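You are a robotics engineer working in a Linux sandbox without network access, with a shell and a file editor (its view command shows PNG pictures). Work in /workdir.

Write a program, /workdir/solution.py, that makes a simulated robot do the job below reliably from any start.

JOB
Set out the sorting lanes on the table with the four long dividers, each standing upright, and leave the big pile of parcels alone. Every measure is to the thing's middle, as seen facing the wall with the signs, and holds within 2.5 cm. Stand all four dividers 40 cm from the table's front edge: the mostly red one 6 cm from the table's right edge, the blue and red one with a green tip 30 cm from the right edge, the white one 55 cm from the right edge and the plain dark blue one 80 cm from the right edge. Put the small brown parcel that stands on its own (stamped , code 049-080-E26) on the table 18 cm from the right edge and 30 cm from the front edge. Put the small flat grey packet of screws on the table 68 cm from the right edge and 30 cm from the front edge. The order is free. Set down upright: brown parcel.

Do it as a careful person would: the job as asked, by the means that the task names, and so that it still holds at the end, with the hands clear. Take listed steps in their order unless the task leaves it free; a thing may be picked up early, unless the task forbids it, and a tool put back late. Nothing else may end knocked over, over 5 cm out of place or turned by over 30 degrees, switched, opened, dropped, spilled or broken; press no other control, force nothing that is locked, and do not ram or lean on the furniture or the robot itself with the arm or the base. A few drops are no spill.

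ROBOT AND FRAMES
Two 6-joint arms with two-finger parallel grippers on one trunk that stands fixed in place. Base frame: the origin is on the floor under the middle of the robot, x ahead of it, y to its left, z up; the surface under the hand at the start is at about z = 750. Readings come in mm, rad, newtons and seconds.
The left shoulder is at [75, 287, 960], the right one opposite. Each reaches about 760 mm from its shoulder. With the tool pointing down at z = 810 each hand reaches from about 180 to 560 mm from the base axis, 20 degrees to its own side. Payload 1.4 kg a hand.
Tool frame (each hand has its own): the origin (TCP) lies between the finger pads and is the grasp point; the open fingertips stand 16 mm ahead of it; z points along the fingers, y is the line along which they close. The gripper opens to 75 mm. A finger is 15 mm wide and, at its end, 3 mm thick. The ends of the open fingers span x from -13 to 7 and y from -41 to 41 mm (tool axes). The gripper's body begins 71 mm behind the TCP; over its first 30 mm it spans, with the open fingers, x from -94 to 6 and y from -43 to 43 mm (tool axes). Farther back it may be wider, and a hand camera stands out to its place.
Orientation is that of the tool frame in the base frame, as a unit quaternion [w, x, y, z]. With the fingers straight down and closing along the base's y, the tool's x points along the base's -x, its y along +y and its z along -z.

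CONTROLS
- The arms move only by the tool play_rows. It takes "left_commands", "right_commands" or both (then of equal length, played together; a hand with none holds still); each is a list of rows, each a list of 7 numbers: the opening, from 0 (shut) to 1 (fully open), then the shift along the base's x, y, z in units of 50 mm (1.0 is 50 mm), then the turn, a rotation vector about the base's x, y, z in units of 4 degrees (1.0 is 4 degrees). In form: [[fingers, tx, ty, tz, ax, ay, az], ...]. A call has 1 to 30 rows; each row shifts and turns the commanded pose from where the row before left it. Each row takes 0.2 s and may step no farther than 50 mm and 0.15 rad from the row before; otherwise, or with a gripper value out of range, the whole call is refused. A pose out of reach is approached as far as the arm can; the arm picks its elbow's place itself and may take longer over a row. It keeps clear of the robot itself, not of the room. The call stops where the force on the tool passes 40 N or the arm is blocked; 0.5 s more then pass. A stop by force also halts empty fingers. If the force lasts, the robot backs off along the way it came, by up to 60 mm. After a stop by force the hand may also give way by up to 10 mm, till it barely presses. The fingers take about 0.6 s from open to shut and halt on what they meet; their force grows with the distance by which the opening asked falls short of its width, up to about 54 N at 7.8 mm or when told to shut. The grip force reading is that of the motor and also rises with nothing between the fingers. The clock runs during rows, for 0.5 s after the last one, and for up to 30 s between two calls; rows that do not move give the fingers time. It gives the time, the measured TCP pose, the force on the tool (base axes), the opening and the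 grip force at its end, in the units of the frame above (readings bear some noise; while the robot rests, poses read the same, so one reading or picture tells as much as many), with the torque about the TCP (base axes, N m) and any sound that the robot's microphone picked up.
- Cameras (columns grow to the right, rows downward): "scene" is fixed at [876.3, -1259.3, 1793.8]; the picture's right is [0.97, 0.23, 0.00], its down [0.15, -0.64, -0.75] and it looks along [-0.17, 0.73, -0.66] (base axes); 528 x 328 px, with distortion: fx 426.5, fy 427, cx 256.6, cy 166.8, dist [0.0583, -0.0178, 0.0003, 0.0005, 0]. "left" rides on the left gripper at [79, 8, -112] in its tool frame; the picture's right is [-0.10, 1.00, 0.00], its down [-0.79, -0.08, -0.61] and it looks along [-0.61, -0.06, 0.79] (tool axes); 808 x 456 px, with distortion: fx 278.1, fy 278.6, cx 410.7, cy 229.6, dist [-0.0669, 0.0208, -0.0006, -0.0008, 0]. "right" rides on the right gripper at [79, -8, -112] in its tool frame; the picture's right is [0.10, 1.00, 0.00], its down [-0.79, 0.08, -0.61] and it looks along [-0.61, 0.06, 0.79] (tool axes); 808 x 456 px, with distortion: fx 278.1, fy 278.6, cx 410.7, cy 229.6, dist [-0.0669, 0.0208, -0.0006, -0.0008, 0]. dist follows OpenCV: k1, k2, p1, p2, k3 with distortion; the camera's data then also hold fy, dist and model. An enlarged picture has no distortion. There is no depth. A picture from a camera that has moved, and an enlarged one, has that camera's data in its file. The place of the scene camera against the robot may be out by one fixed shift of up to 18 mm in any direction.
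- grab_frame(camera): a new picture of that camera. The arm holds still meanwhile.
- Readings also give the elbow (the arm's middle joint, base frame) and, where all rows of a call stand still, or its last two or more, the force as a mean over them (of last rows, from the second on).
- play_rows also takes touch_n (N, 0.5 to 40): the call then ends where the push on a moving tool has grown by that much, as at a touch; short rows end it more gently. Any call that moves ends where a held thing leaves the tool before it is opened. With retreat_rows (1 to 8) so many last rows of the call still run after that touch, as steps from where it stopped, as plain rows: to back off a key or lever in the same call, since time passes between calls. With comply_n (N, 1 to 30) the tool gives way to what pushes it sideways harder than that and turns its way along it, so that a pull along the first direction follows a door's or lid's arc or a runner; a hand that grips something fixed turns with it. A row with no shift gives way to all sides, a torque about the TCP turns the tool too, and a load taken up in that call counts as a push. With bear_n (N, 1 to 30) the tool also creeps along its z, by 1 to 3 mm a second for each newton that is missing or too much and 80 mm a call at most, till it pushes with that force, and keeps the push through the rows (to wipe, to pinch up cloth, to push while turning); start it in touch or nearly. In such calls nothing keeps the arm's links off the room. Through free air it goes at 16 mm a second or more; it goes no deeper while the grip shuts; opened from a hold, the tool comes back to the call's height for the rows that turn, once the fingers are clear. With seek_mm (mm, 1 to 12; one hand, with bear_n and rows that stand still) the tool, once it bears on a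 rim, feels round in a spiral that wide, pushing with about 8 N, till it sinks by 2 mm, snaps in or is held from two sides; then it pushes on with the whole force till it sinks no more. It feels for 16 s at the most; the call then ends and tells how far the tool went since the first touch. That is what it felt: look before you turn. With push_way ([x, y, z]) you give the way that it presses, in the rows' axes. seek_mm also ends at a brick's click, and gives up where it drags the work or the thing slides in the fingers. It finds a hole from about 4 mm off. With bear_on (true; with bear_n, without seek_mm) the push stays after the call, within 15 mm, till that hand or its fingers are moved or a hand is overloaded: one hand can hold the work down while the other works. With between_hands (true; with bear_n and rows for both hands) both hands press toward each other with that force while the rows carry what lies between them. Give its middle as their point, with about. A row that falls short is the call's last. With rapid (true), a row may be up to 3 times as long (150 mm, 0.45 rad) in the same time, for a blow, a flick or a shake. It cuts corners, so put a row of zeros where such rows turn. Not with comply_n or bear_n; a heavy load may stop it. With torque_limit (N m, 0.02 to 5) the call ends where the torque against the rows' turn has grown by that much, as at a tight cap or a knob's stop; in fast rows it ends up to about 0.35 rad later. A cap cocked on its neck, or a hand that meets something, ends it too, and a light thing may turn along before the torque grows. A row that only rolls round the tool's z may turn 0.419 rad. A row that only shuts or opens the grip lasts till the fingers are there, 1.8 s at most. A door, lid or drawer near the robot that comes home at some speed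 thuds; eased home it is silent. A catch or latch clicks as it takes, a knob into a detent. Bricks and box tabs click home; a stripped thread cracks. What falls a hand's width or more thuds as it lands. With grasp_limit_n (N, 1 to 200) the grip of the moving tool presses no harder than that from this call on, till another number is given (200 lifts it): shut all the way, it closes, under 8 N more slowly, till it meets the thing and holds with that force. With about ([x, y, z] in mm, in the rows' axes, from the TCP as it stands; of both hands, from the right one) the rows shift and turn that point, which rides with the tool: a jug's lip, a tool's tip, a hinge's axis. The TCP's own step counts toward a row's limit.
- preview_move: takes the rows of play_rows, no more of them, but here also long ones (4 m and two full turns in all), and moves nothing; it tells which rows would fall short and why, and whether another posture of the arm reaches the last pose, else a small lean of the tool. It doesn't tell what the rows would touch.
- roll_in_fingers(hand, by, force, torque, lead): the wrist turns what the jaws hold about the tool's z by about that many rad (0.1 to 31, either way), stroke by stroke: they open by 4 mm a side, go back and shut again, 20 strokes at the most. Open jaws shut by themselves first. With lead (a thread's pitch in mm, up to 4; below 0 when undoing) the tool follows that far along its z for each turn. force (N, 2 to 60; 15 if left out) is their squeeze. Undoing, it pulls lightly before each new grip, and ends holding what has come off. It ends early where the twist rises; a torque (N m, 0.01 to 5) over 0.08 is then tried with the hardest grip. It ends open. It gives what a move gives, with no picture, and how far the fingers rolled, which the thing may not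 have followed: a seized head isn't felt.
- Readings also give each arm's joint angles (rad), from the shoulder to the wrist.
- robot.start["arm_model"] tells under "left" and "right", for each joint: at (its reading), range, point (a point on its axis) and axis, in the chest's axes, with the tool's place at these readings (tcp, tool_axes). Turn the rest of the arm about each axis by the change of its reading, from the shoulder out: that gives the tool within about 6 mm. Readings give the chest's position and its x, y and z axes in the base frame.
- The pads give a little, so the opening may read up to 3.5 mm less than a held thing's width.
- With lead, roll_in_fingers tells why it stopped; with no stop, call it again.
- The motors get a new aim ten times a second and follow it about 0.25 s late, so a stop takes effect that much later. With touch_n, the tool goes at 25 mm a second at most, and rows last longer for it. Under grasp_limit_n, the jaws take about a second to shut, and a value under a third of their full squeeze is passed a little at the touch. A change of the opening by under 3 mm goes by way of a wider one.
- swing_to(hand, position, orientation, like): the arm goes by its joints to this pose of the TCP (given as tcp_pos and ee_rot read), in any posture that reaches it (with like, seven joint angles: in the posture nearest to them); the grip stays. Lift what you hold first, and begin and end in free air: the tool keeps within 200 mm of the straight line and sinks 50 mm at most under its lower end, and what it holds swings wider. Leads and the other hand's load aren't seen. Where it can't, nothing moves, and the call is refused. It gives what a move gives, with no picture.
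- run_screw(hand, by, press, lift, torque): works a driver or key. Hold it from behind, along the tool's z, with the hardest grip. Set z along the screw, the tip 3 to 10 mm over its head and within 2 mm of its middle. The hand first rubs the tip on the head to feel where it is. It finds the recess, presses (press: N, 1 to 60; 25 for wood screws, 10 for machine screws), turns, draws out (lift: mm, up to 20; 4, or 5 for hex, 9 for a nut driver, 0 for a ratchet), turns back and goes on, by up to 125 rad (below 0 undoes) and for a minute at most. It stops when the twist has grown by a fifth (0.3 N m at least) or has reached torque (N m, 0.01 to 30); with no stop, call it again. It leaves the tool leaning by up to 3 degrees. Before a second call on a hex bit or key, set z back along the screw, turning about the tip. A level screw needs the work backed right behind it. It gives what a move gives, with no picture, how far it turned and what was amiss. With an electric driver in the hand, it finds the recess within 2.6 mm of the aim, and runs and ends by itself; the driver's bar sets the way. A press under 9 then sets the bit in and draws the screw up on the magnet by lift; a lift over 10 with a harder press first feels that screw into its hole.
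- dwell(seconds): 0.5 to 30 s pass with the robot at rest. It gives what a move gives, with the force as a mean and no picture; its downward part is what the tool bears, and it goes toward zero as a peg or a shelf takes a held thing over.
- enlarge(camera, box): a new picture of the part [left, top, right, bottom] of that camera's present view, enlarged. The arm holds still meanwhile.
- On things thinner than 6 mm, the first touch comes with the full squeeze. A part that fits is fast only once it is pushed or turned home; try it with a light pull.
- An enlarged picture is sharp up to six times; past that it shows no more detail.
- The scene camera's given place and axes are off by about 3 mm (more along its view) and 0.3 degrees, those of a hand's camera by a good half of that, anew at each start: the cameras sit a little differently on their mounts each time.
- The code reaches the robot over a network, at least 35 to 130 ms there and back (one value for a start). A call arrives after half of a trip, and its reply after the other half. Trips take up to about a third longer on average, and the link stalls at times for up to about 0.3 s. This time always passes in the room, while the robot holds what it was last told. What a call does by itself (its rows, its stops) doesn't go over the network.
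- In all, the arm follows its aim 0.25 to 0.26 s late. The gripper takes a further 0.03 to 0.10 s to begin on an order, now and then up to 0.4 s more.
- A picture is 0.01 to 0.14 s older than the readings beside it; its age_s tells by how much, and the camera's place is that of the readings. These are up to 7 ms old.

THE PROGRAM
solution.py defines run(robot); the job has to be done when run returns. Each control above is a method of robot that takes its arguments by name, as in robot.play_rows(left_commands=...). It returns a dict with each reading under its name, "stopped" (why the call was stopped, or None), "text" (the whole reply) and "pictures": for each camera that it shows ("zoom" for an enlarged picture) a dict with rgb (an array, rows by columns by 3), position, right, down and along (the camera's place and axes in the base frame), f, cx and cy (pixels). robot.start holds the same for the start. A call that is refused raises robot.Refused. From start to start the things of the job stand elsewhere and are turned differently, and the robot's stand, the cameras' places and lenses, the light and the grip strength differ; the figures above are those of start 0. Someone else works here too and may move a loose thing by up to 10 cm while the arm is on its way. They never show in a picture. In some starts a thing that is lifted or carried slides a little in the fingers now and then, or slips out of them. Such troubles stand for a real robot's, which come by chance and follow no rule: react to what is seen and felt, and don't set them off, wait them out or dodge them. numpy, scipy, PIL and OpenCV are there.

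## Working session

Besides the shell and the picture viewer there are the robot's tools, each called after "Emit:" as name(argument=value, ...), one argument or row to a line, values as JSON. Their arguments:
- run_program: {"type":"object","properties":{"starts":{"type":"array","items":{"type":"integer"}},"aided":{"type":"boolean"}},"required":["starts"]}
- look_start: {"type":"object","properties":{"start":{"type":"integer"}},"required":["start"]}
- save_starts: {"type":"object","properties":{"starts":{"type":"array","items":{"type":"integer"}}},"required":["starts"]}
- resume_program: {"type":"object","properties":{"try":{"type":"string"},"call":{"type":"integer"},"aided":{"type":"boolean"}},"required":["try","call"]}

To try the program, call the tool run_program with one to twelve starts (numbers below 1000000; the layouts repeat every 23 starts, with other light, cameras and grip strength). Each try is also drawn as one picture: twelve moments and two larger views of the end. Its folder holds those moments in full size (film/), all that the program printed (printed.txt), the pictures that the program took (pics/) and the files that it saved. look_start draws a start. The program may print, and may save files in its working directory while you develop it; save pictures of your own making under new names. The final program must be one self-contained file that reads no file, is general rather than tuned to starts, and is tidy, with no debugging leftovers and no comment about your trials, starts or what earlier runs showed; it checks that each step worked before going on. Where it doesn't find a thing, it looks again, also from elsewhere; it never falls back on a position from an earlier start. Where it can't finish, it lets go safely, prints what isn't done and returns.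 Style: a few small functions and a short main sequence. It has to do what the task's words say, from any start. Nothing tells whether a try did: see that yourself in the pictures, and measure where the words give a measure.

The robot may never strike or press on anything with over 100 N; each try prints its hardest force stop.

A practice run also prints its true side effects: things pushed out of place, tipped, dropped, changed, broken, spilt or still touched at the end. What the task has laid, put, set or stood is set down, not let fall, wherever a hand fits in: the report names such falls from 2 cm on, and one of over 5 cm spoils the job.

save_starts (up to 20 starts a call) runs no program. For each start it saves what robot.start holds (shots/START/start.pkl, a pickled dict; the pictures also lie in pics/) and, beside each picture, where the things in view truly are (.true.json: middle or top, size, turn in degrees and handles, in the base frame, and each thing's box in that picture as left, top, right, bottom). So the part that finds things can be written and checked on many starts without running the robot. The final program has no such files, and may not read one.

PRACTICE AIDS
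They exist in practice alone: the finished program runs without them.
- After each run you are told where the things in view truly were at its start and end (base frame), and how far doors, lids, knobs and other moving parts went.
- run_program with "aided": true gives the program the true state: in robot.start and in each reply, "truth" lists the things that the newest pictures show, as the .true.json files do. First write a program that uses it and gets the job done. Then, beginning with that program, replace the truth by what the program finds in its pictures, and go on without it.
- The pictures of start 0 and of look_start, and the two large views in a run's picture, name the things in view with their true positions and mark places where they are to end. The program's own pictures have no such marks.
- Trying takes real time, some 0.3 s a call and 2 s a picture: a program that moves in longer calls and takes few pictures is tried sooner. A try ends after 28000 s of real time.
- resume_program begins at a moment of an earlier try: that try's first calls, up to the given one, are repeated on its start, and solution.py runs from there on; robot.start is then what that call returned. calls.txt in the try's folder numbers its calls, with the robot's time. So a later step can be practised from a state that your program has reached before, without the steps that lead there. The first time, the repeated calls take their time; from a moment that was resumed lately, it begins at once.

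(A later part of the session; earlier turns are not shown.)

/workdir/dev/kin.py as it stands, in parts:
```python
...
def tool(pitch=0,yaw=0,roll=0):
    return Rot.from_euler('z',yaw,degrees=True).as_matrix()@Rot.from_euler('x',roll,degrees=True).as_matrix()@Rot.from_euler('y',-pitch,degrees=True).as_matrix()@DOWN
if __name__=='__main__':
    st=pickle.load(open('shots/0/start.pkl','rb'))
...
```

```bash
cd /workdir; cat > solution.py <<'E'
import os, pickle, sys
import numpy as np
def run(robot):
    print(os.getcwd(), os.listdir('.'), sys.version, os.path.exists('/workdir/dev/kin.py'))
    print([a for a in dir(robot) if not a.startswith('_')])
    print(robot.start.get('truth'))
    out=[]
    for box in ([0,0,528,328],[130,40,330,200],[150,150,238,205],[330,190,418,245],[330,120,418,175],[330,70,418,125],[170,80,258,135]):
        r=robot.enlarge(camera='scene',box=box)
        p=r['pictures']['zoom']
        print({k:(v if k!='rgb' else v.shape) for k,v in p.items()}, list(r))
    print(r['text'])
    for box in ([270,50,430,200],[440,30,560,120],[600,50,808,180]):
        r=robot.enlarge(camera='right',box=box)
        p=r['pictures']['zoom']
        print({k:(v if k!='rgb' else v.shape) for k,v in p.items()})
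    r=robot.play_rows(right_commands=[[1,0.5,0,0,0,0,0]]*2)
    print(list(r), list(r['pictures'])); print(r['text'])
    r=robot.preview_move(right_commands=[[1,8,0,-4,0,0,0]])
    print(r)
    r=robot.grab_frame(camera='right')
    print(list(r), r['text'])
    r=robot.dwell(seconds=0.5)
    print(list(r), r['text'])
E
```

```text
(no output)
```

Emit:
run_program(
  starts=[0],
  aided=true,
)

```text
start 0: the program ran to its end; ended at 3 s after 14 calls; force stops 0; side effects: none; picture: runs/005_start0/film.png
truly, at the start (base frame, mm): divider middle [685.0, -332.0, 786.0], turned -90.0 degrees; sorting table top [795.0, -50.0, 750.0], turned -90.0 degrees; parcel middle [350.0, -260.0, 790.0], turned 0.0 degrees; green-tipped divider middle [632.0, -135.0, 786.0], turned -90.0 degrees; divider middle [633.0, 59.0, 786.0], turned -90.0 degrees; screw packet middle [311.0, 254.0, 758.0], turned -10.0 degrees; divider middle [658.0, 401.0, 786.0], turned -90.0 degrees
truly, at the end (base frame, mm): divider middle [685.0, -332.0, 786.0], turned -90.0 degrees; sorting table top [795.0, -50.0, 750.0], turned -90.0 degrees; parcel middle [350.0, -260.0, 790.0], turned 0.0 degrees; green-tipped divider middle [632.0, -135.0, 786.0], turned -90.0 degrees; divider middle [633.0, 59.0, 786.0], turned -90.0 degrees; screw packet middle [311.0, 254.0, 758.0], turned -10.0 degrees; divider middle [658.0, 401.0, 786.0], turned -90.0 degrees
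: joint 4 at its end (1 is at the shoulder); short by 344.0 mm and 0.0 rad; no clear posture reaches the last pose from here)', 'right hand would fall short': 'row 1 (row 1: joint 4 at its end (1 is at the shoulder); short by 344.0 mm and 0.0 rad; no clear posture reaches the last pose from here)', 'truth': [{'name': 'divider', 'centre': [685.0, -332.0, 786.0], 'size': [42.0, 732.0, 72.0], 'yaw': -90.0, 'tilt': 0, 'foot_top_z': [750.0, 822.0]}, {'name': 'sorting table', 'top': [795.0, -50.0, 750.0], 'size': [960.0, 710.0], 'yaw': -90.0}, {'name': 'parcel', 'centre': [350.0, -260.0, 790.0], 'size': [130.0, 68.0, 80.0], 'yaw': 0.0, 'tilt': 0, 'foot_top_z': [750.0, 830.0]}, {'name': 'green-tipped divider', 'centre': [632.0, -135.0, 786.0], 'size': [42.0, 732.0, 72.0], 'yaw': -90.0, 'tilt': 0, 'foot_top_z': [750.0, 822.0]}, {'name': 'divider', 'centre': [633.0, 59.0, 786.0], 'size': [42.0, 732.0, 72.0], 'yaw': -90.0, 'tilt': 0, 'foot_top_z': [750.0, 822.0]}, {'name': 'screw packet', 'centre': [311.0, 254.0, 758.0], 'size': [80.0, 60.0, 16.0], 'yaw': -10.0, 'tilt': 0, 'foot_top_z': [750.0, 766.0]}, {'name': 'divider', 'centre': [658.0, 401.0, 786.0], 'size': [42.0, 732.0, 72.0], 'yaw': -90.0, 'tilt': 0, 'foot_top_z': [750.0, 822.0]}], 'pictures': {}}
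['stopped', 'text', 'taken', 'truth', 'pictures'] taken
['stopped', 'text', 'clock', 'left_tcp_pos', 'left_ee_rot', 'left_wrist_force', 'left_mean force', 'left_torque', 'left_width', 'left_gripper_force', 'left_joint angles', 'left_elbow', 'right_tcp_pos', 'right_ee_rot', 'right_wrist_force', 'right_mean force', 'right_torque', 'right_width', 'right_gripper_force', 'right_joint angles', 'right_elbow', 'chest position', 'chest axes', 'truth', 'pictures'] clock: 3.3
left_tcp_pos: [260.5, 85.7, 1001.0]
left_ee_rot: [0.004, 0.001, 1.0, 0.001]
left_wrist_force: [-0.8, -0.8, -0.6]
left_mean force: [-0.2, 0.24, -0.04]
left_torque: [0.01, 0.01, 0.02]
left_width: 74.9
left_gripper_force: 0.1
left_joint angles: [0.723, 0.202, 0.0, 1.517, 1.419, 1.576, 0.723]
left_elbow: [115.2, 251.9, 1219.1]
right_tcp_pos: [373.4, -226.7, 1005.3]
right_ee_rot: [0.005, 0.001, 1.0, 0.006]
right_wrist_force: [-4.9, -0.5, -2.4]
right_mean force: [-4.79, -0.4, -2.52]
right_torque: [-0.02, -0.04, -0.04]
right_width: 74.9
right_gripper_force: 0.1
right_joint angles: [0.199, 0.358, 0.0, 1.299, 1.471, 1.562, 0.199]
right_elbow: [170.1, -278.0, 1206.9]
chest position: [0.3, 0.2, 959.8]
chest axes: [[1.0, 0.0, 0.0], [0.0, 1.0, 0.0], [0.0, 0.0, 1.0]]
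```

```bash
cd /workdir; ls runs/005_start0 runs/005_start0/*; cut -c1-420 runs/005_start0/printed.txt | head -24; cat runs/005_start0/calls.txt | cut -c1-200
```

```text
runs/005_start0/calls.txt
runs/005_start0/film.png
runs/005_start0/printed.txt
runs/005_start0/solution.py

runs/005_start0:
calls.txt
film
film.png
pics
printed.txt
solution.py

runs/005_start0/film:
00_0s.png
01_0s.png
02_0s.png
03_0s.png
04_0s.png
05_0s.png
06_3s.png
07_3s.png
08_3s.png
09_3s.png
10_3s.png
11_3s.png

runs/005_start0/pics:
000_left.json
000_left.png
000_right.json
000_right.png
000_scene.json
000_scene.png
001_zoom.json
001_zoom.png
002_zoom.json
002_zoom.png
003_zoom.json
003_zoom.png
004_zoom.json
004_zoom.png
005_zoom.json
005_zoom.png
006_zoom.json
006_zoom.png
007_zoom.json
007_zoom.png
008_zoom.json
008_zoom.png
009_zoom.json
009_zoom.png
010_zoom.json
010_zoom.png
013_right.json
013_right.png
/workdir/runs/005_start0 ['.link', 'solution.py', 'printed.txt', 'pics'] 3.13.15 (main, Aug  5 2026, 12:25:43) [GCC 15.3.0] True
['Refused', 'start']
[{'name': 'divider', 'centre': [685.0, -332.0, 786.0], 'size': [42.0, 732.0, 72.0], 'yaw': -90.0, 'tilt': 0, 'foot_top_z': [750.0, 822.0]}, {'name': 'sorting table', 'top': [795.0, -50.0, 750.0], 'size': [960.0, 710.0], 'yaw': -90.0}, {'name': 'parcel', 'centre': [350.0, -260.0, 790.0], 'size': [130.0, 68.0, 80.0], 'yaw': 0.0, 'tilt': 0, 'foot_top_z': [750.0, 830.0]}, {'name': 'green-tipped divider', 'centre': [632.0
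{'position': array([  876.3, -1259.3,  1793.8]), 'right': array([0.9728, 0.2318, 0.    ]), 'down': array([ 0.1532, -0.6431, -0.7503]), 'along': array([-0.1739,  0.7299, -0.6611]), 'f': 430.9, 'cx': 258.1, 'cy': 166.9, 'age_s': 0.021, 'rgb': (328, 528, 3)} ['stopped', 'text', '1.01 times; it has an f, cx and cy of its own', 'truth', 'pictures']
{'position': array([  876.3, -1259.3,  1793.8]), 'right': array([0.9728, 0.2318, 0.    ]), 'down': array([ 0.1532, -0.6431, -0.7503]), 'along': array([-0.1739,  0.7299, -0.6611]), 'f': 880.0, 'cx': 318.4, 'cy': 260.0, 'age_s': 0.044, 'rgb': (328, 528, 3)} ['stopped', 'text', '2.06 times; it has an f, cx and cy of its own', 'truth', 'pictures']
{'position': array([  876.3, -1259.3,  1793.8]), 'right': array([0.9728, 0.2318, 0.    ]), 'down': array([ 0.1532, -0.6431, -0.7503]), 'along': array([-0.1739,  0.7299, -0.6611]), 'f': 2552.4, 'cx': 637.4, 'cy': 100.3, 'age_s': 0.044, 'rgb': (328, 528, 3)} ['stopped', 'text', '5.98 times; it has an f, cx and cy of its own', 'truth', 'pictures']
{'position': array([  876.3, -1259.3,  1793.8]), 'right': array([0.9728, 0.2318, 0.    ]), 'down': array([ 0.1532, -0.6431, -0.7503]), 'along': array([-0.1739,  0.7299, -0.6611]), 'f': 2552.4, 'cx': -433.8, 'cy': -137.5, 'age_s': 0.044, 'rgb': (328, 528, 3)} ['stopped', 'text', '5.98 times; it has an f, cx and cy of its own', 'truth', 'pictures']
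{'position': array([  876.3, -1259.3,  1793.8]), 'right': array([0.9728, 0.2318, 0.    ]), 'down': array([ 0.1532, -0.6431, -0.7503]), 'along': array([-0.1739,  0.7299, -0.6611]), 'f': 2556.2, 'cx': -435.1, 'cy': 279.5, 'age_s': 0.043, 'rgb': (328, 528, 3)} ['stopped', 'text', '5.99 times; it has an f, cx and cy of its own', 'truth', 'pictures']
{'position': array([  876.3, -1259.3,  1793.8]), 'right': array([0.9728, 0.2318, 0.    ]), 'down': array([ 0.1532, -0.6431, -0.7503]), 'along': array([-0.1739,  0.7299, -0.6611]), 'f': 2556.2, 'cx': -434.3, 'cy': 576.7, 'age_s': 0.043, 'rgb': (328, 528, 3)} ['stopped', 'text', '5.99 times; it has an f, cx and cy of its own', 'truth', 'pictures']
{'position': array([  876.3, -1259.3,  1793.8]), 'right': array([0.9728, 0.2318, 0.    ]), 'down': array([ 0.1532, -0.6431, -0.7503]), 'along': array([-0.1739,  0.7299, -0.6611]), 'f': 2552.4, 'cx': 518.2, 'cy': 517.8, 'age_s': 0.032, 'rgb': (328, 528, 3)} ['stopped', 'text', '5.98 times; it has an f, cx and cy of its own', 'truth', 'pictures']
5.98 times; it has an f, cx and cy of its own
{'position': array([ 245. , -234.2, 1117.2]), 'right': array([-0.0978,  0.9952,  0.0109]), 'down': array([0.7852, 0.0704, 0.6153]), 'along': array([ 0.6116,  0.0688, -0.7882]), 'f': 810.4, 'cx': 587.3, 'cy': 541.4, 'age_s': 0.046, 'rgb': (455, 808, 3)}
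{'position': array([ 245. , -234.2, 1117.2]), 'right': array([-0.0978,  0.9952,  0.0109]), 'down': array([0.7852, 0.0704, 0.6153]), 'along': array([ 0.6116,  0.0688, -0.7882]), 'f': 1299.7, 'cx': -30.3, 'cy': 971.8, 'age_s': 0.046, 'rgb': (455, 808, 3)}
{'position': array([ 245. , -234.2, 1117.2]), 'right': array([-0.0978,  0.9952,  0.0109]), 'down': array([0.7852, 0.0704, 0.6153]), 'along': array([ 0.6116,  0.0688, -0.7882]), 'f': 915.3, 'cx': -604.2, 'cy': 623.0, 'age_s': 0.035, 'rgb': (455, 808, 3)}
['stopped', 'text', 'clock', 'left_tcp_pos', 'left_ee_rot', 'left_wrist_force', 'left_torque', 'left_width', 'left_gripper_force', 'left_joint angles', 'left_elbow', 'right_tcp_pos', 'right_ee_rot', 'right_wrist_force', 'right_torque', 'right_width', 'right_gripper_force', 'right_joint angles', 'right_elbow', "right joints allow a turn about the tool's z of", 'chest position', 'chest axes', 'truth', 'pictures'] []
clock: 2.0
left_tcp_pos: [260.5, 85.7, 1001.0]
left_ee_rot: [0.004, 0.001, 1.0, 0.001]
left_wrist_force: [0.7, 0.2, -0.2]
left_torque: [0.01, 0.01, 0.0]
left_width: 74.9
left_gripper_force: 0.0
left_joint angles: [0.723, 0.202, 0.0, 1.517, 1.419, 1.576, 0.723]
left_elbow: [115.2, 251.9, 1219.1]
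1 0.1 s enlarge
2 0.2 s enlarge
3 0.3 s enlarge
4 0.4 s enlarge
5 0.5 s enlarge
6 0.6 s enlarge
7 0.7 s enlarge
8 0.8 s enlarge
9 0.9 s enlarge
10 1.0 s enlarge
11 2.0 s play_rows
12 2.1 s preview_move
13 2.2 s grab_frame
14 3.3 s dwell
```

```bash
cd /workdir; cat > dev/sheet.py <<'E'
import sys,cv2,numpy as np
def sheet(files,out,cols=3,w=528,gamma=0.75):
    ims=[]
    for f in files:
        im=cv2.imread(f) if isinstance(f,str) else f
        im=cv2.resize(im,(w,int(round(im.shape[0]*w/im.shape[1]))),interpolation=cv2.INTER_AREA if im.shape[1]>w else cv2.INTER_CUBIC)
        im=(255*(im/255.)**gamma).astype('uint8')
        if isinstance(f,str): cv2.putText(im,f.split('/')[-1][:-4],(4,14),0,0.45,(0,255,255),1)
        ims.append(im)
    rows=[]
    for i in range(0,len(ims),cols):
        r=ims[i:i+cols]; h=max(a.shape[0] for a in r)
        r=np.hstack([np.pad(a,((0,h-a.shape[0]),(0,0),(0,0))) for a in r])
        rows.append(np.pad(r,((0,0),(0,cols*w-r.shape[1]),(0,0))))
    cv2.imwrite(out,np.vstack(rows))
if __name__=='__main__':
    sheet(sys.argv[3:],'/workdir/v/a.png',int(sys.argv[1]),int(sys.argv[2]))
E
python3 dev/sheet.py 3 528 runs/005_start0/pics/00[2-9]_zoom.png runs/005_start0/pics/010_zoom.png
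```

```text
(no output)
```

View /workdir/v/a.png

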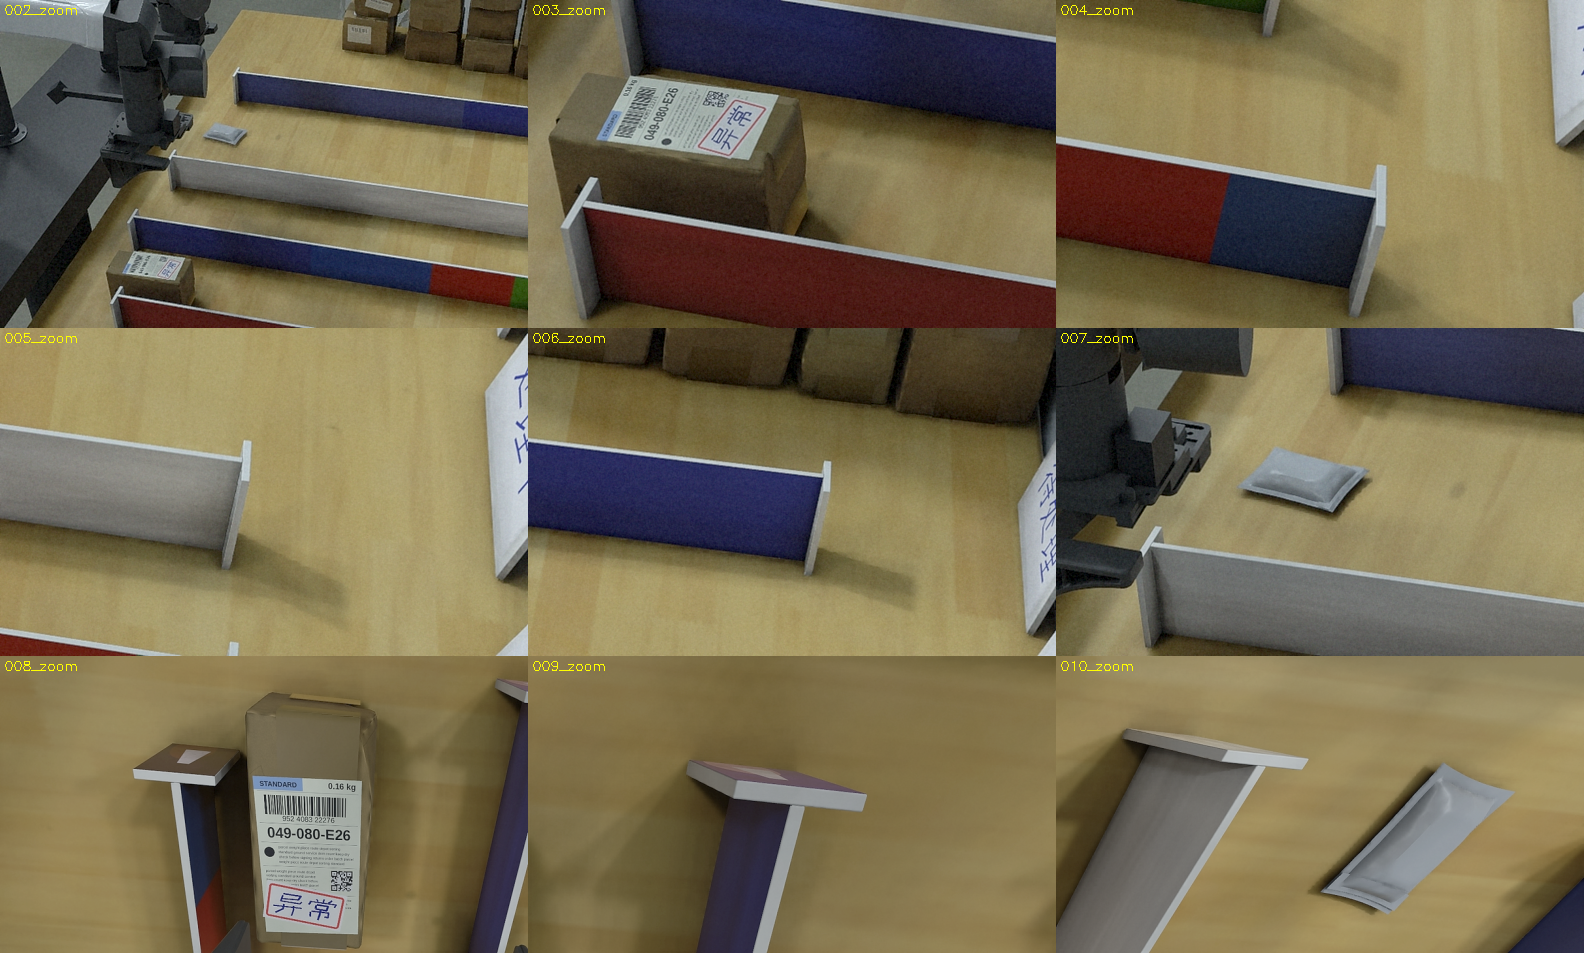

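```bash
cd /workdir; cat > dev/cam.py <<'E'
import numpy as np, cv2, json, pickle, itertools
from scipy.spatial.transform import Rotation as Rot
def load(path):
    d=json.load(open(path[:-4]+'.json')); d['rgb']=cv2.imread(path)[:,:,::-1].copy()
    return {k:(np.array(v) if isinstance(v,list) else v) for k,v in d.items()}
def proj(p,P):
    R=np.array([p['right'],p['down'],p['along']]); c=(np.asarray(P,float)-p['position'])@R.T
    x=c[...,0]/c[...,2];y=c[...,1]/c[...,2]
    if 'dist' in p:
        k1,k2,p1,p2,k3=p['dist'];r=x*x+y*y;g=1+k1*r+k2*r*r
        x,y=x*g+2*p1*x*y+p2*(r+2*x*x),y*g+p1*(r+2*y*y)+2*p2*x*y
    return np.stack([x*p['f']+p['cx'],y*p.get('fy',p['f'])+p['cy']],-1)
def ray(p,uv):
    uv=np.asarray(uv,float).reshape(-1,1,2)
    K=np.array([[p['f'],0,p['cx']],[0,p.get('fy',p['f']),p['cy']],[0,0,1]])
    n=cv2.undistortPoints(uv,K,np.array(p.get('dist',np.zeros(5)),float)).reshape(-1,2)
    return np.c_[n,np.ones(len(n))]@np.array([p['right'],p['down'],p['along']])
def onz(p,uv,z):
    d=ray(p,uv); return p['position']+d*((z-p['position'][2])/d[:,2])[:,None]
def boxedges(c,h):
    V=np.array(list(itertools.product((-1,1),repeat=3)))
    return [(c+V[i]*h,c+V[j]*h) for i in range(8) for j in range(i) if np.abs(V[i]-V[j]).sum()==2]
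def draw(im,p,edges,col=(0,255,0),s=1):
    for a,b in edges:
        P=np.linspace(a,b,30); ok=((P-p['position'])@p['along'])>20
        if ok.sum()<2: continue
        uv=(proj(p,P[ok])+0.5)*s-0.5
        uv=uv[np.abs(uv).max(1)<5000]
        cv2.polylines(im,[np.round(uv*16).astype(np.int32)],False,col,1,cv2.LINE_AA,4)
def truth(s):
    th={}
    for c in ['scene','left','right']:
        for t in json.load(open(f'/workdir/shots/{s}/pics/000_{c}.true.json'))['things']:
            th[(t['name'],tuple(t.get('centre',t.get('top'))))]=t
    return list(th.values())
E
cat > dev/t1.py <<'E'
import sys; sys.path.insert(0,'dev')
from cam import *; from sheet import sheet
# measure shape from start 0 zooms: back-project clicked corners
for n,pts,z in [('004',[(321,38),(329,38),(327,98),(319,98),(0,3),(0,-3+3)],822)]:
    pass
ims=[]
for n in ('003','004','005','006'):
    p=load(f'runs/005_start0/pics/{n}_zoom.png'); im=cv2.resize(p['rgb'][:,:,::-1],None,fx=1.5,fy=1.5,interpolation=cv2.INTER_CUBIC)
    for t in truth(0):
        if 'divider' in t['name']:
            c=np.array(t['centre'])
            draw(im,p,boxedges(c,np.array([360,2.5,36]))+boxedges(c+[363,0,0],np.array([3,21,36]))+boxedges(c-[363,0,0],np.array([3,21,36])),s=1.5)
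        if t['name']=='parcel': draw(im,p,boxedges(np.array(t['centre']),np.array([65,34,40])),s=1.5)
    ims.append(im)
sheet(ims,'v/a.png',2,792)
E
python3 dev/t1.py
```

```text
(no output)
```

View /workdir/v/a.png

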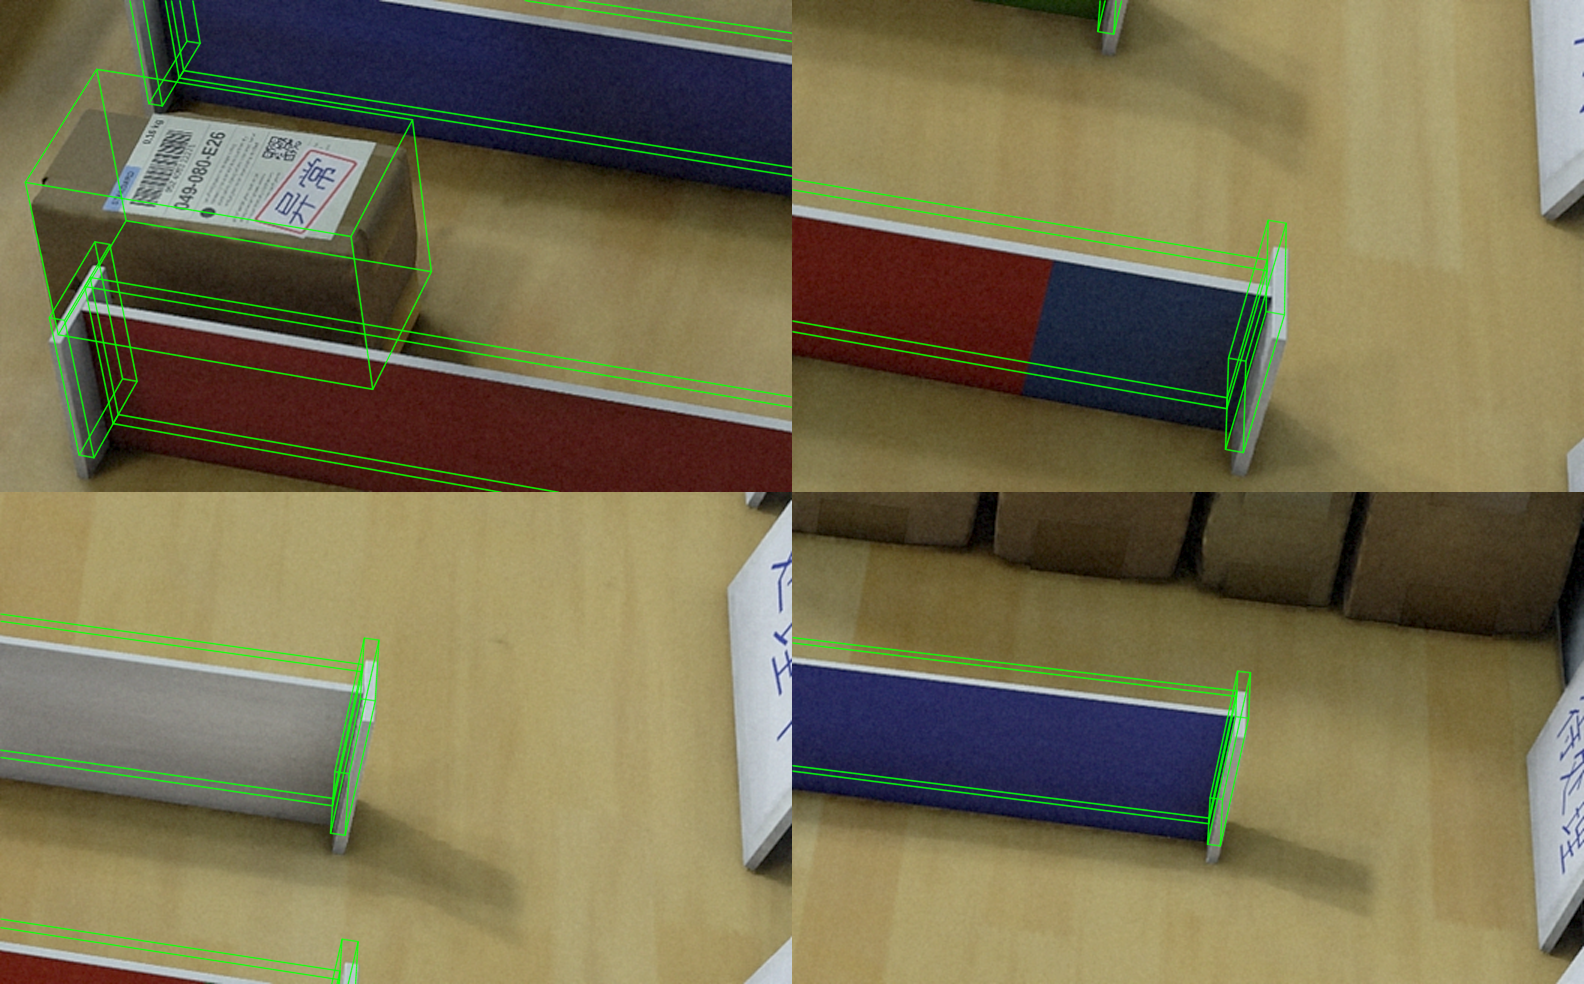

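```bash
cd /workdir; cat > dev/mot.py <<'E'
import numpy as np, pickle
from scipy.spatial.transform import Rotation as Rot
from kin import tool
np.set_printoptions(precision=1,suppress=True,linewidth=170)
class H:
    def __init__(s,robot,side):
        s.r=robot;s.side=side;s.grip=1.0;s.take(robot.start)
    def take(s,rep):
        s.rep=rep;s.p=np.array(rep[s.side+'_tcp_pos']);s.R=Rot.from_quat(rep[s.side+'_ee_rot'],scalar_first=True).as_matrix()
        s.w=rep[s.side+'_width'];s.F=np.array(rep[s.side+'_wrist_force'])
    def rows(s,rows,**k):
        rep=s.r.play_rows(**{s.side+'_commands':[list(map(float,r)) for r in rows]},**k);s.take(rep)
        if rep['stopped']: print('   STOP',rep['stopped'])
        return rep
    def step(s,d,w=np.zeros(3),mm=30,rad=0.1,**k):
        n=int(min(30,max(1,np.ceil(max(np.linalg.norm(d)/mm,np.linalg.norm(w)/rad)))))
        return s.rows([[s.grip,*(np.array(d)/n/50),*(np.degrees(w)/n/4)]]*n,**k)
    def go(s,p,R=None,n=1,mm=30,say=True,**k):
        R=s.R if R is None else R
        for i in range(n):
            s.step(np.array(p)-s.p,Rot.from_matrix(R@s.R.T).as_rotvec(),mm=mm,**k)
            if say: print(s.side,'go',np.array(p,float),'err',s.p-p,np.degrees(Rot.from_matrix(s.R@R.T).as_rotvec()),'F',s.F,'w',s.w)
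    def jaws(s,g,**k):
        s.grip=g;s.rows([[g,0,0,0,0,0,0]]*2,**k);print('jaws',s.w,s.rep[s.side+'_gripper_force'],s.p,s.F)
    def pic(s,cam=None):
        r=s.r.grab_frame(camera=cam or s.side);s.truth=r.get('truth');return r
def show(rep,name=''):
    for t in rep['truth']:
        if name in t['name'] and 'centre' in t: print('    ',t['name'],t['centre'],t['yaw'],t['tilt'],t['foot_top_z'])
E
cat > solution.py <<'E'
import sys; sys.path.insert(0,'/workdir/dev')
from mot import *
def run(robot):
    R=H(robot,'right');L=H(robot,'left')
    for i in range(3):
        R.step([0,0,0]); print(R.p)
    R.go([540,-332,900],tool(25),n=3); R.pic()
    R.go([560,-332,850],tool(25),n=2); R.pic()
    R.go([560,-332,800],tool(25),n=2); R.pic()
    R.jaws(0); show(R.pic(),'divider')
    print(R.rep['text'])
    R.go([560,-332,820],n=2); show(R.pic(),'divider'); R.pic('scene')
    print(robot.dwell(seconds=1)['text'])
    R.go([560,-332,860],n=2); show(R.pic(),'divider'); R.pic('scene')
    R.go([445,-500,860],tool(25),n=2); show(R.pic(),'divider'); R.pic('scene')
    R.go([445,-500,800],tool(25),n=1); show(R.pic(),'divider')
    R.jaws(1); show(R.pic(),'divider')
    R.go([445,-500,950],tool(25)); show(R.pic(),'divider')
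    # parcel from above
    R.go([350,-260,930],tool(0),n=2); R.pic()
    R.go([350,-260,865],tool(0),n=2); R.pic()
    R.go([350,-260,950],tool(0))
    # packet
    L.go([311,254,900],tool(0),n=2); L.pic()
    L.go([311,254,800],tool(0,-10),n=2); L.pic()
    L.go([311,254,950],tool(0))
    L.go([330,300,1100],tool(-10),n=2); L.pic()
    R.go([330,-300,1100],tool(-10),n=2); R.pic(); R.pic('scene')
E
```

```text
(no output)
```

Emit:
run_program(
  starts=[0],
  aided=true,
)

```text
start 0: the program ran to its end; ended at 43 s after 55 calls; force stops 0; side effects: divider broken; picture: runs/006_start0/film.png
truly, at the start (base frame, mm): divider middle [685.0, -332.0, 786.0], turned -90.0 degrees; sorting table top [795.0, -50.0, 750.0], turned -90.0 degrees; parcel middle [350.0, -260.0, 790.0], turned 0.0 degrees; green-tipped divider middle [632.0, -135.0, 786.0], turned -90.0 degrees; divider middle [633.0, 59.0, 786.0], turned -90.0 degrees; screw packet middle [311.0, 254.0, 758.0], turned -10.0 degrees; divider middle [658.0, 401.0, 786.0], turned -90.0 degrees
truly, at the end (base frame, mm): divider middle [578.0, -495.0, 786.0], turned -90.0 degrees; sorting table top [795.0, -50.0, 750.0], turned -90.0 degrees; parcel middle [350.0, -260.0, 790.0], turned 0.0 degrees; green-tipped divider middle [632.0, -135.0, 786.0], turned -90.0 degrees; divider middle [633.0, 59.0, 786.0], turned -90.0 degrees; screw packet middle [311.0, 254.0, 758.0], turned -10.0 degrees; divider middle [658.0, 401.0, 786.0], turned -90.0 degrees
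ivider [575.0, -494.0, 856.0] -89.0 4 [804.0, 907.0]
     green-tipped divider [632.0, -135.0, 786.0] -90.0 0 [750.0, 822.0]
     divider [633.0, 59.0, 786.0] -90.0 0 [750.0, 822.0]
     divider [658.0, 401.0, 786.0] -90.0 0 [750.0, 822.0]
right go [ 445. -500.  800.] err [ 3.2 -2.6  7.5] [-0.1 -0.7  0.1] F [-2.8  1.9  2.6] w 2.7
     divider [576.0, -496.0, 799.0] -89.0 3 [750.0, 849.0]
     green-tipped divider [632.0, -135.0, 786.0] -90.0 0 [750.0, 822.0]
     divider [633.0, 59.0, 786.0] -90.0 0 [750.0, 822.0]
     divider [658.0, 401.0, 786.0] -90.0 0 [750.0, 822.0]
jaws 74.9 0.1 [ 448.2 -503.5  805.7] [-2.3  1.8  0.7]
     divider [578.0, -495.0, 786.0] -90.0 0 [750.0, 822.0]
     green-tipped divider [632.0, -135.0, 786.0] -90.0 0 [750.0, 822.0]
     divider [633.0, 59.0, 786.0] -90.0 0 [750.0, 822.0]
     divider [658.0, 401.0, 786.0] -90.0 0 [750.0, 822.0]
right go [ 445. -500.  950.] err [ -1.2   3.1 -11.5] [0.6 0.5 0.5] F [ 2.4 -0.9 -2.6] w 74.9
     divider [578.0, -495.0, 786.0] -90.0 0 [750.0, 822.0]
     green-tipped divider [632.0, -135.0, 786.0] -90.0 0 [750.0, 822.0]
     divider [633.0, 59.0, 786.0] -90.0 0 [750.0, 822.0]
     divider [658.0, 401.0, 786.0] -90.0 0 [750.0, 822.0]
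right go [ 350. -260.  930.] err [ 5.2 -0.8 10.2] [-0.2 -1.3  0.1] F [-3.3 -1.  -0.4] w 74.9
right go [ 350. -260.  930.] err [0.3 0.1 0.2] [-0.2  0.  -0.1] F [ 3.  -1.6  1.8] w 74.9
right go [ 350. -260.  865.] err [-0.6 -0.5  1.3] [-0.2 -0.1 -0.2] F [ 1.  -0.3  2. ] w 74.9
right go [ 350. -260.  865.] err [-1.1  0.   0.3] [0.  0.1 0.2] F [-1.   0.5  1.7] w 74.9
right go [ 350. -260.  950.] err [-3.1 -1.2 -8.5] [-0.2  1.5  0. ] F [-0.7  0.4 -3.3] w 74.9
left go [311. 254. 900.] err [1.6 0.5 1.2] [ 0.5 -0.5  0.1] F [-1.2 -1.3  1.9] w 74.9
left go [311. 254. 900.] err [ 0.2 -0.3  0.7] [-0.1 -0.2  0.1] F [ 3.4 -1.2  1.9] w 74.9
left go [311. 254. 800.] err [ 0.8 -1.4  0.4] [-0.3  0.   0.2] F [-1.3  1.1  2.1] w 74.9
left go [311. 254. 800.] err [-0.4 -0.1 -0.3] [-0.2  0.4 -0.1] F [-3.8  0.4  1.6] w 74.9
left go [311. 254. 950.] err [-2.6  0.6 -6.6] [ 0.3  1.4 -0.7] F [-3.1  0.3 -2.9] w 74.9
left go [ 330.  300. 1100.] err [-14.9 -26.3 -85.6] [ 0.3 -6.2 -0. ] F [-3.9  0.5 -3.3] w 74.9
left go [ 330.  300. 1100.] err [-14.5 -26.  -84.5] [ 0.4 -6.3  0.1] F [-3.9 -0.6 -2. ] w 74.9
right go [ 330. -300. 1100.] err [  9.   23.3 -89.4] [-0.  -6.3 -0.1] F [-4.9 -0.2 -1.4] w 74.9
right go [ 330. -300. 1100.] err [  8.9  22.3 -89.4] [-0.1 -6.2 -0.1] F [-2.6  0.  -2.1] w 74.9
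```

```bash
cd /workdir; grep -v -e 'green-tipped' -e '633.0, 59' -e '658.0, 401' -e '^left_' -e chest runs/006_start0/printed.txt | head -64 | cut -c1-200; ls runs/006_start0/pics/*.png | xargs -n1 basename | tr '\n' ' '
```

```text
[ 323.1 -225.9 1005.3]
[ 323.1 -225.9 1005.3]
[ 323.1 -225.9 1005.3]
right go [ 540. -332.  900.] err [-4.1 -0.6  0.8] [-0.6  0.3 -0. ] F [ 1.2  1.7 -0.9] w 74.9
right go [ 540. -332.  900.] err [ 2.1  0.5 -0.2] [ 0.2 -0.2  0.2] F [0.3 0.5 0.3] w 74.9
right go [ 540. -332.  900.] err [ 2.   0.  -0.1] [ 0.1 -0.2  0.1] F [0.  0.6 0.1] w 74.9
right go [ 560. -332.  850.] err [-4.3  1.   0.6] [ 0.3  0.8 -0.2] F [-7.9 -0.4  0. ] w 74.9
right go [ 560. -332.  850.] err [1.  0.6 1.5] [ 0.2 -0.3  0. ] F [-5.1  0.7 -0.1] w 74.9
right go [ 560. -332.  800.] err [ 6.  -0.3  5.3] [ 0.1 -1.1 -0.1] F [2.4 0.  1.8] w 74.9
right go [ 560. -332.  800.] err [ 0.4 -0.7  0.3] [ 0.  -0.1 -0.1] F [0.3 0.5 0.7] w 74.9
jaws 3.1 53.7 [ 559.4 -333.3  798.8] [1.6 0.1 2.6]
     divider [685.0, -334.0, 786.0] -90.0 1 [750.0, 823.0]
clock: 11.8
right_tcp_pos: [559.4, -333.3, 798.8]
right_ee_rot: [0.216, 0.001, 0.976, -0.003]
right_wrist_force: [1.6, 0.1, 2.6]
right_mean force: [0.72, -0.03, 1.75]
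right_torque: [0.07, 0.11, -0.01]
right_width: 3.1
right_gripper_force: 53.7
right_joint angles: [-0.07, 0.808, 0.0, 1.442, 0.459, 1.546, -0.061]
right_elbow: [270.0, -314.9, 1142.9]
right joints allow a turn about the tool's z of: [2.094, -1.92]
right go [ 560. -332.  820.] err [ -1.1   0.2 -14.8] [ 0.   0.6 -0. ] F [ 0.3 -0.5 -2.6] w 2.7
right go [ 560. -332.  820.] err [-4.1 -0.3 -1.4] [ 0.   1.2 -0. ] F [ 3.8 -0.9 -2. ] w 2.7
     divider [681.0, -334.0, 802.0] -90.0 2 [759.0, 846.0]
clock: 15.3
right_tcp_pos: [556.0, -332.1, 818.8]
right_ee_rot: [0.206, 0.001, 0.978, -0.003]
right_wrist_force: [2.1, -0.6, -2.2]
right_mean force: [1.99, -0.64, -2.23]
right_torque: [0.03, -0.04, 0.0]
right_width: 2.7
right_gripper_force: 54.5
right_joint angles: [-0.066, 0.778, 0.0, 1.403, 0.545, 1.55, -0.061]
right_elbow: [265.0, -314.1, 1147.9]
right go [ 560. -332.  860.] err [-1.4 -0.5 -3.1] [ 0.   0.5 -0. ] F [ 2.8 -1.5 -3.6] w 2.7
right go [ 560. -332.  860.] err [-0.3 -0.1  1.1] [ 0.   0.2 -0. ] F [-1.3 -1.  -3.1] w 2.7
     divider [685.0, -334.0, 844.0] -90.0 2 [798.0, 890.0]
right go [ 445. -500.  860.] err [0.5 4.6 4.6] [-0.1  0.  -0.1] F [ 3.5 -2.8 -1.2] w 2.7
right go [ 445. -500.  860.] err [ 0.9 -1.   4. ] [-0.1 -1.  -0. ] F [1.8 0.7 0.9] w 2.7
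     divider [575.0, -494.0, 856.0] -89.0 4 [804.0, 907.0]
right go [ 445. -500.  800.] err [ 3.2 -2.6  7.5] [-0.1 -0.7  0.1] F [-2.8  1.9  2.6] w 2.7
     divider [576.0, -496.0, 799.0] -89.0 3 [750.0, 849.0]
jaws 74.9 0.1 [ 448.2 -503.5  805.7] [-2.3  1.8  0.7]
     divider [578.0, -495.0, 786.0] -90.0 0 [750.0, 822.0]
right go [ 445. -500.  950.] err [ -1.2   3.1 -11.5] [0.6 0.5 0.5] F [ 2.4 -0.9 -2.6] w 74.9
     divider [578.0, -495.0, 786.0] -90.0 0 [750.0, 822.0]
right go [ 350. -260.  930.] err [ 5.2 -0.8 10.2] [-0.2 -1.3  0.1] F [-3.3 -1.  -0.4] w 74.9
right go [ 350. -260.  930.] err [0.3 0.1 0.2] [-0.2  0.  -0.1] F [ 3.  -1.6  1.8] w 74.9
right go [ 350. -260.  865.] err [-0.6 -0.5  1.3] [-0.2 -0.1 -0.2] F [ 1.  -0.3  2. ] w 74.9
right go [ 350. -260.  865.] err [-1.1  0.   0.3] [0.  0.1 0.2] F [-1.   0.5  1.7] w 74.9
right go [ 350. -260.  950.] err [-3.1 -1.2 -8.5] [-0.2  1.5  0. ] F [-0.7  0.4 -3.3] w 74.9
left go [311. 254. 900.] err [1.6 0.5 1.2] [ 0.5 -0.5  0.1] F [-1.2 -1.3  1.9] w 74.9
left go [311. 254. 900.] err [ 0.2 -0.3  0.7] [-0.1 -0.2  0.1] F [ 3.4 -1.2  1.9] w 74.9
left go [311. 254. 800.] err [ 0.8 -1.4  0.4] [-0.3  0.   0.2] F [-1.3  1.1  2.1] w 74.9
left go [311. 254. 800.] err [-0.4 -0.1 -0.3] [-0.2  0.4 -0.1] F [-3.8  0.4  1.6] w 74.9
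left go [311. 254. 950.] err [-2.6  0.6 -6.6] [ 0.3  1.4 -0.7] F [-3.1  0.3 -2.9] w 74.9
left go [ 330.  300. 1100.] err [-14.9 -26.3 -85.6] [ 0.3 -6.2 -0. ] F [-3.9  0.5 -3.3] w 74.9
left go [ 330.  300. 1100.] err [-14.5 -26.  -84.5] [ 0.4 -6.3  0.1] F [-3.9 -0.6 -2. ] w 74.9
right go [ 330. -300. 1100.] err [  9.   23.3 -89.4] [-0.  -6.3 -0.1] F [-4.9 -0.2 -1.4] w 74.9
right go [ 330. -300. 1100.] err [  8.9  22.3 -89.4] [-0.1 -6.2 -0.1] F [-2.6  0.  -2.1] w 74.9
000_left.png 000_right.png 000_scene.png 008_right.png 011_right.png 014_right.png 017_right.png 020_right.png 021_scene.png 025_right.png 026_scene.png 029_right.png 030_scene.png 032_right.png 034_right.png 036_right.png 040_right.png 043_right.png 048_left.png 051_left.png 056_left.png 059_right.png 060_scene.png 
```

```bash
cd /workdir; python3 dev/sheet.py 3 540 $(ls runs/006_start0/pics/*.png | grep -v 000_ | sed -n '1,2p;4p;7,10p;14,20p')
```

```text
(no output)
```

View /workdir/v/a.png

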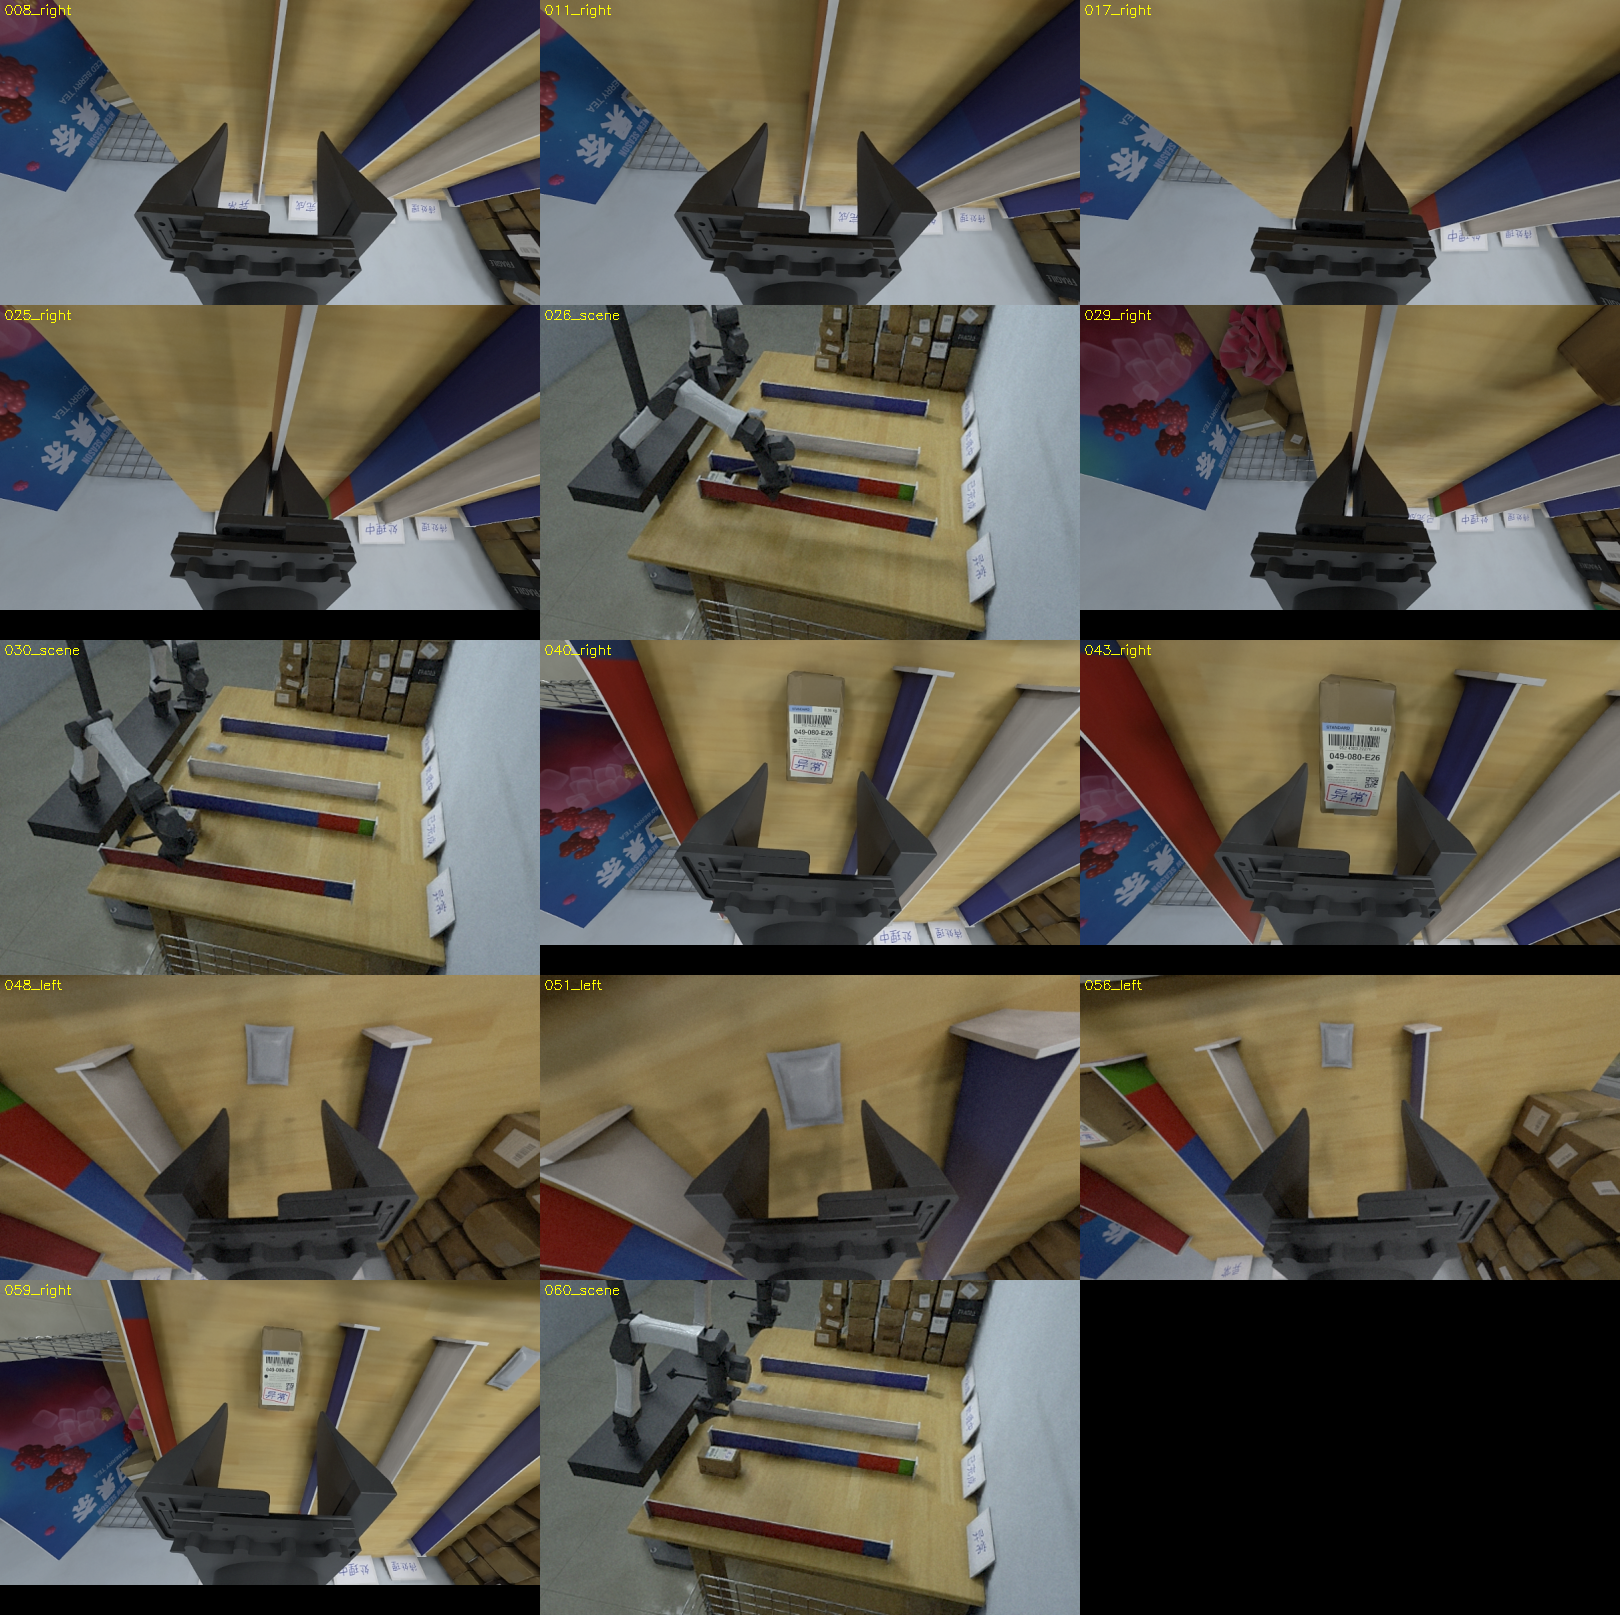

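```bash
cd /workdir; echo 0 > dev/cnt; cat > solution.py <<'E'
import sys; sys.path.insert(0,'/workdir/dev')
from mot import *
def run(robot):
    import json
    s=int(__import__('os').getcwd().split('start')[-1])//23
    R=H(robot,'right');L=H(robot,'left')
    A=[('w',3.5),('w',2.5),('w',1.5),('w',0.7),('w',0.2)][s]
    B=[('n',7),('n',12),('n',18),('n',25),('n',35)][s]
    out=[]
    for (k,v),(x,y),nm in ((A,(560,-332),685),(B,(520,-135),632)):
        R.go([x,y,880],tool(25),say=False); R.go([x,y,800],tool(25),n=2,say=False)
        R.jaws(0.2)
        if k=='w': R.jaws(v/75)
        else: R.jaws(0,grasp_limit_n=v)
        f=R.rep['right_gripper_force'],R.w
        R.go([x,y,850],tool(25),n=2,say=False); r=robot.dwell(seconds=2)
        t=min([t for t in R.pic('scene')['truth'] if 'divider' in t['name']],key=lambda t:abs(t['centre'][1]-y))
        out.append((k,v,f,r['right_gripper_force'],r['right_width'],t['centre'],t['tilt'],t['foot_top_z']))
        R.go([x,y,800],tool(25),n=2,say=False); R.jaws(0.6); R.go([x,y,880],say=False)
    print('\n'*30)
    for o in out: print('RES',o)
E
```

```text
(no output)
```

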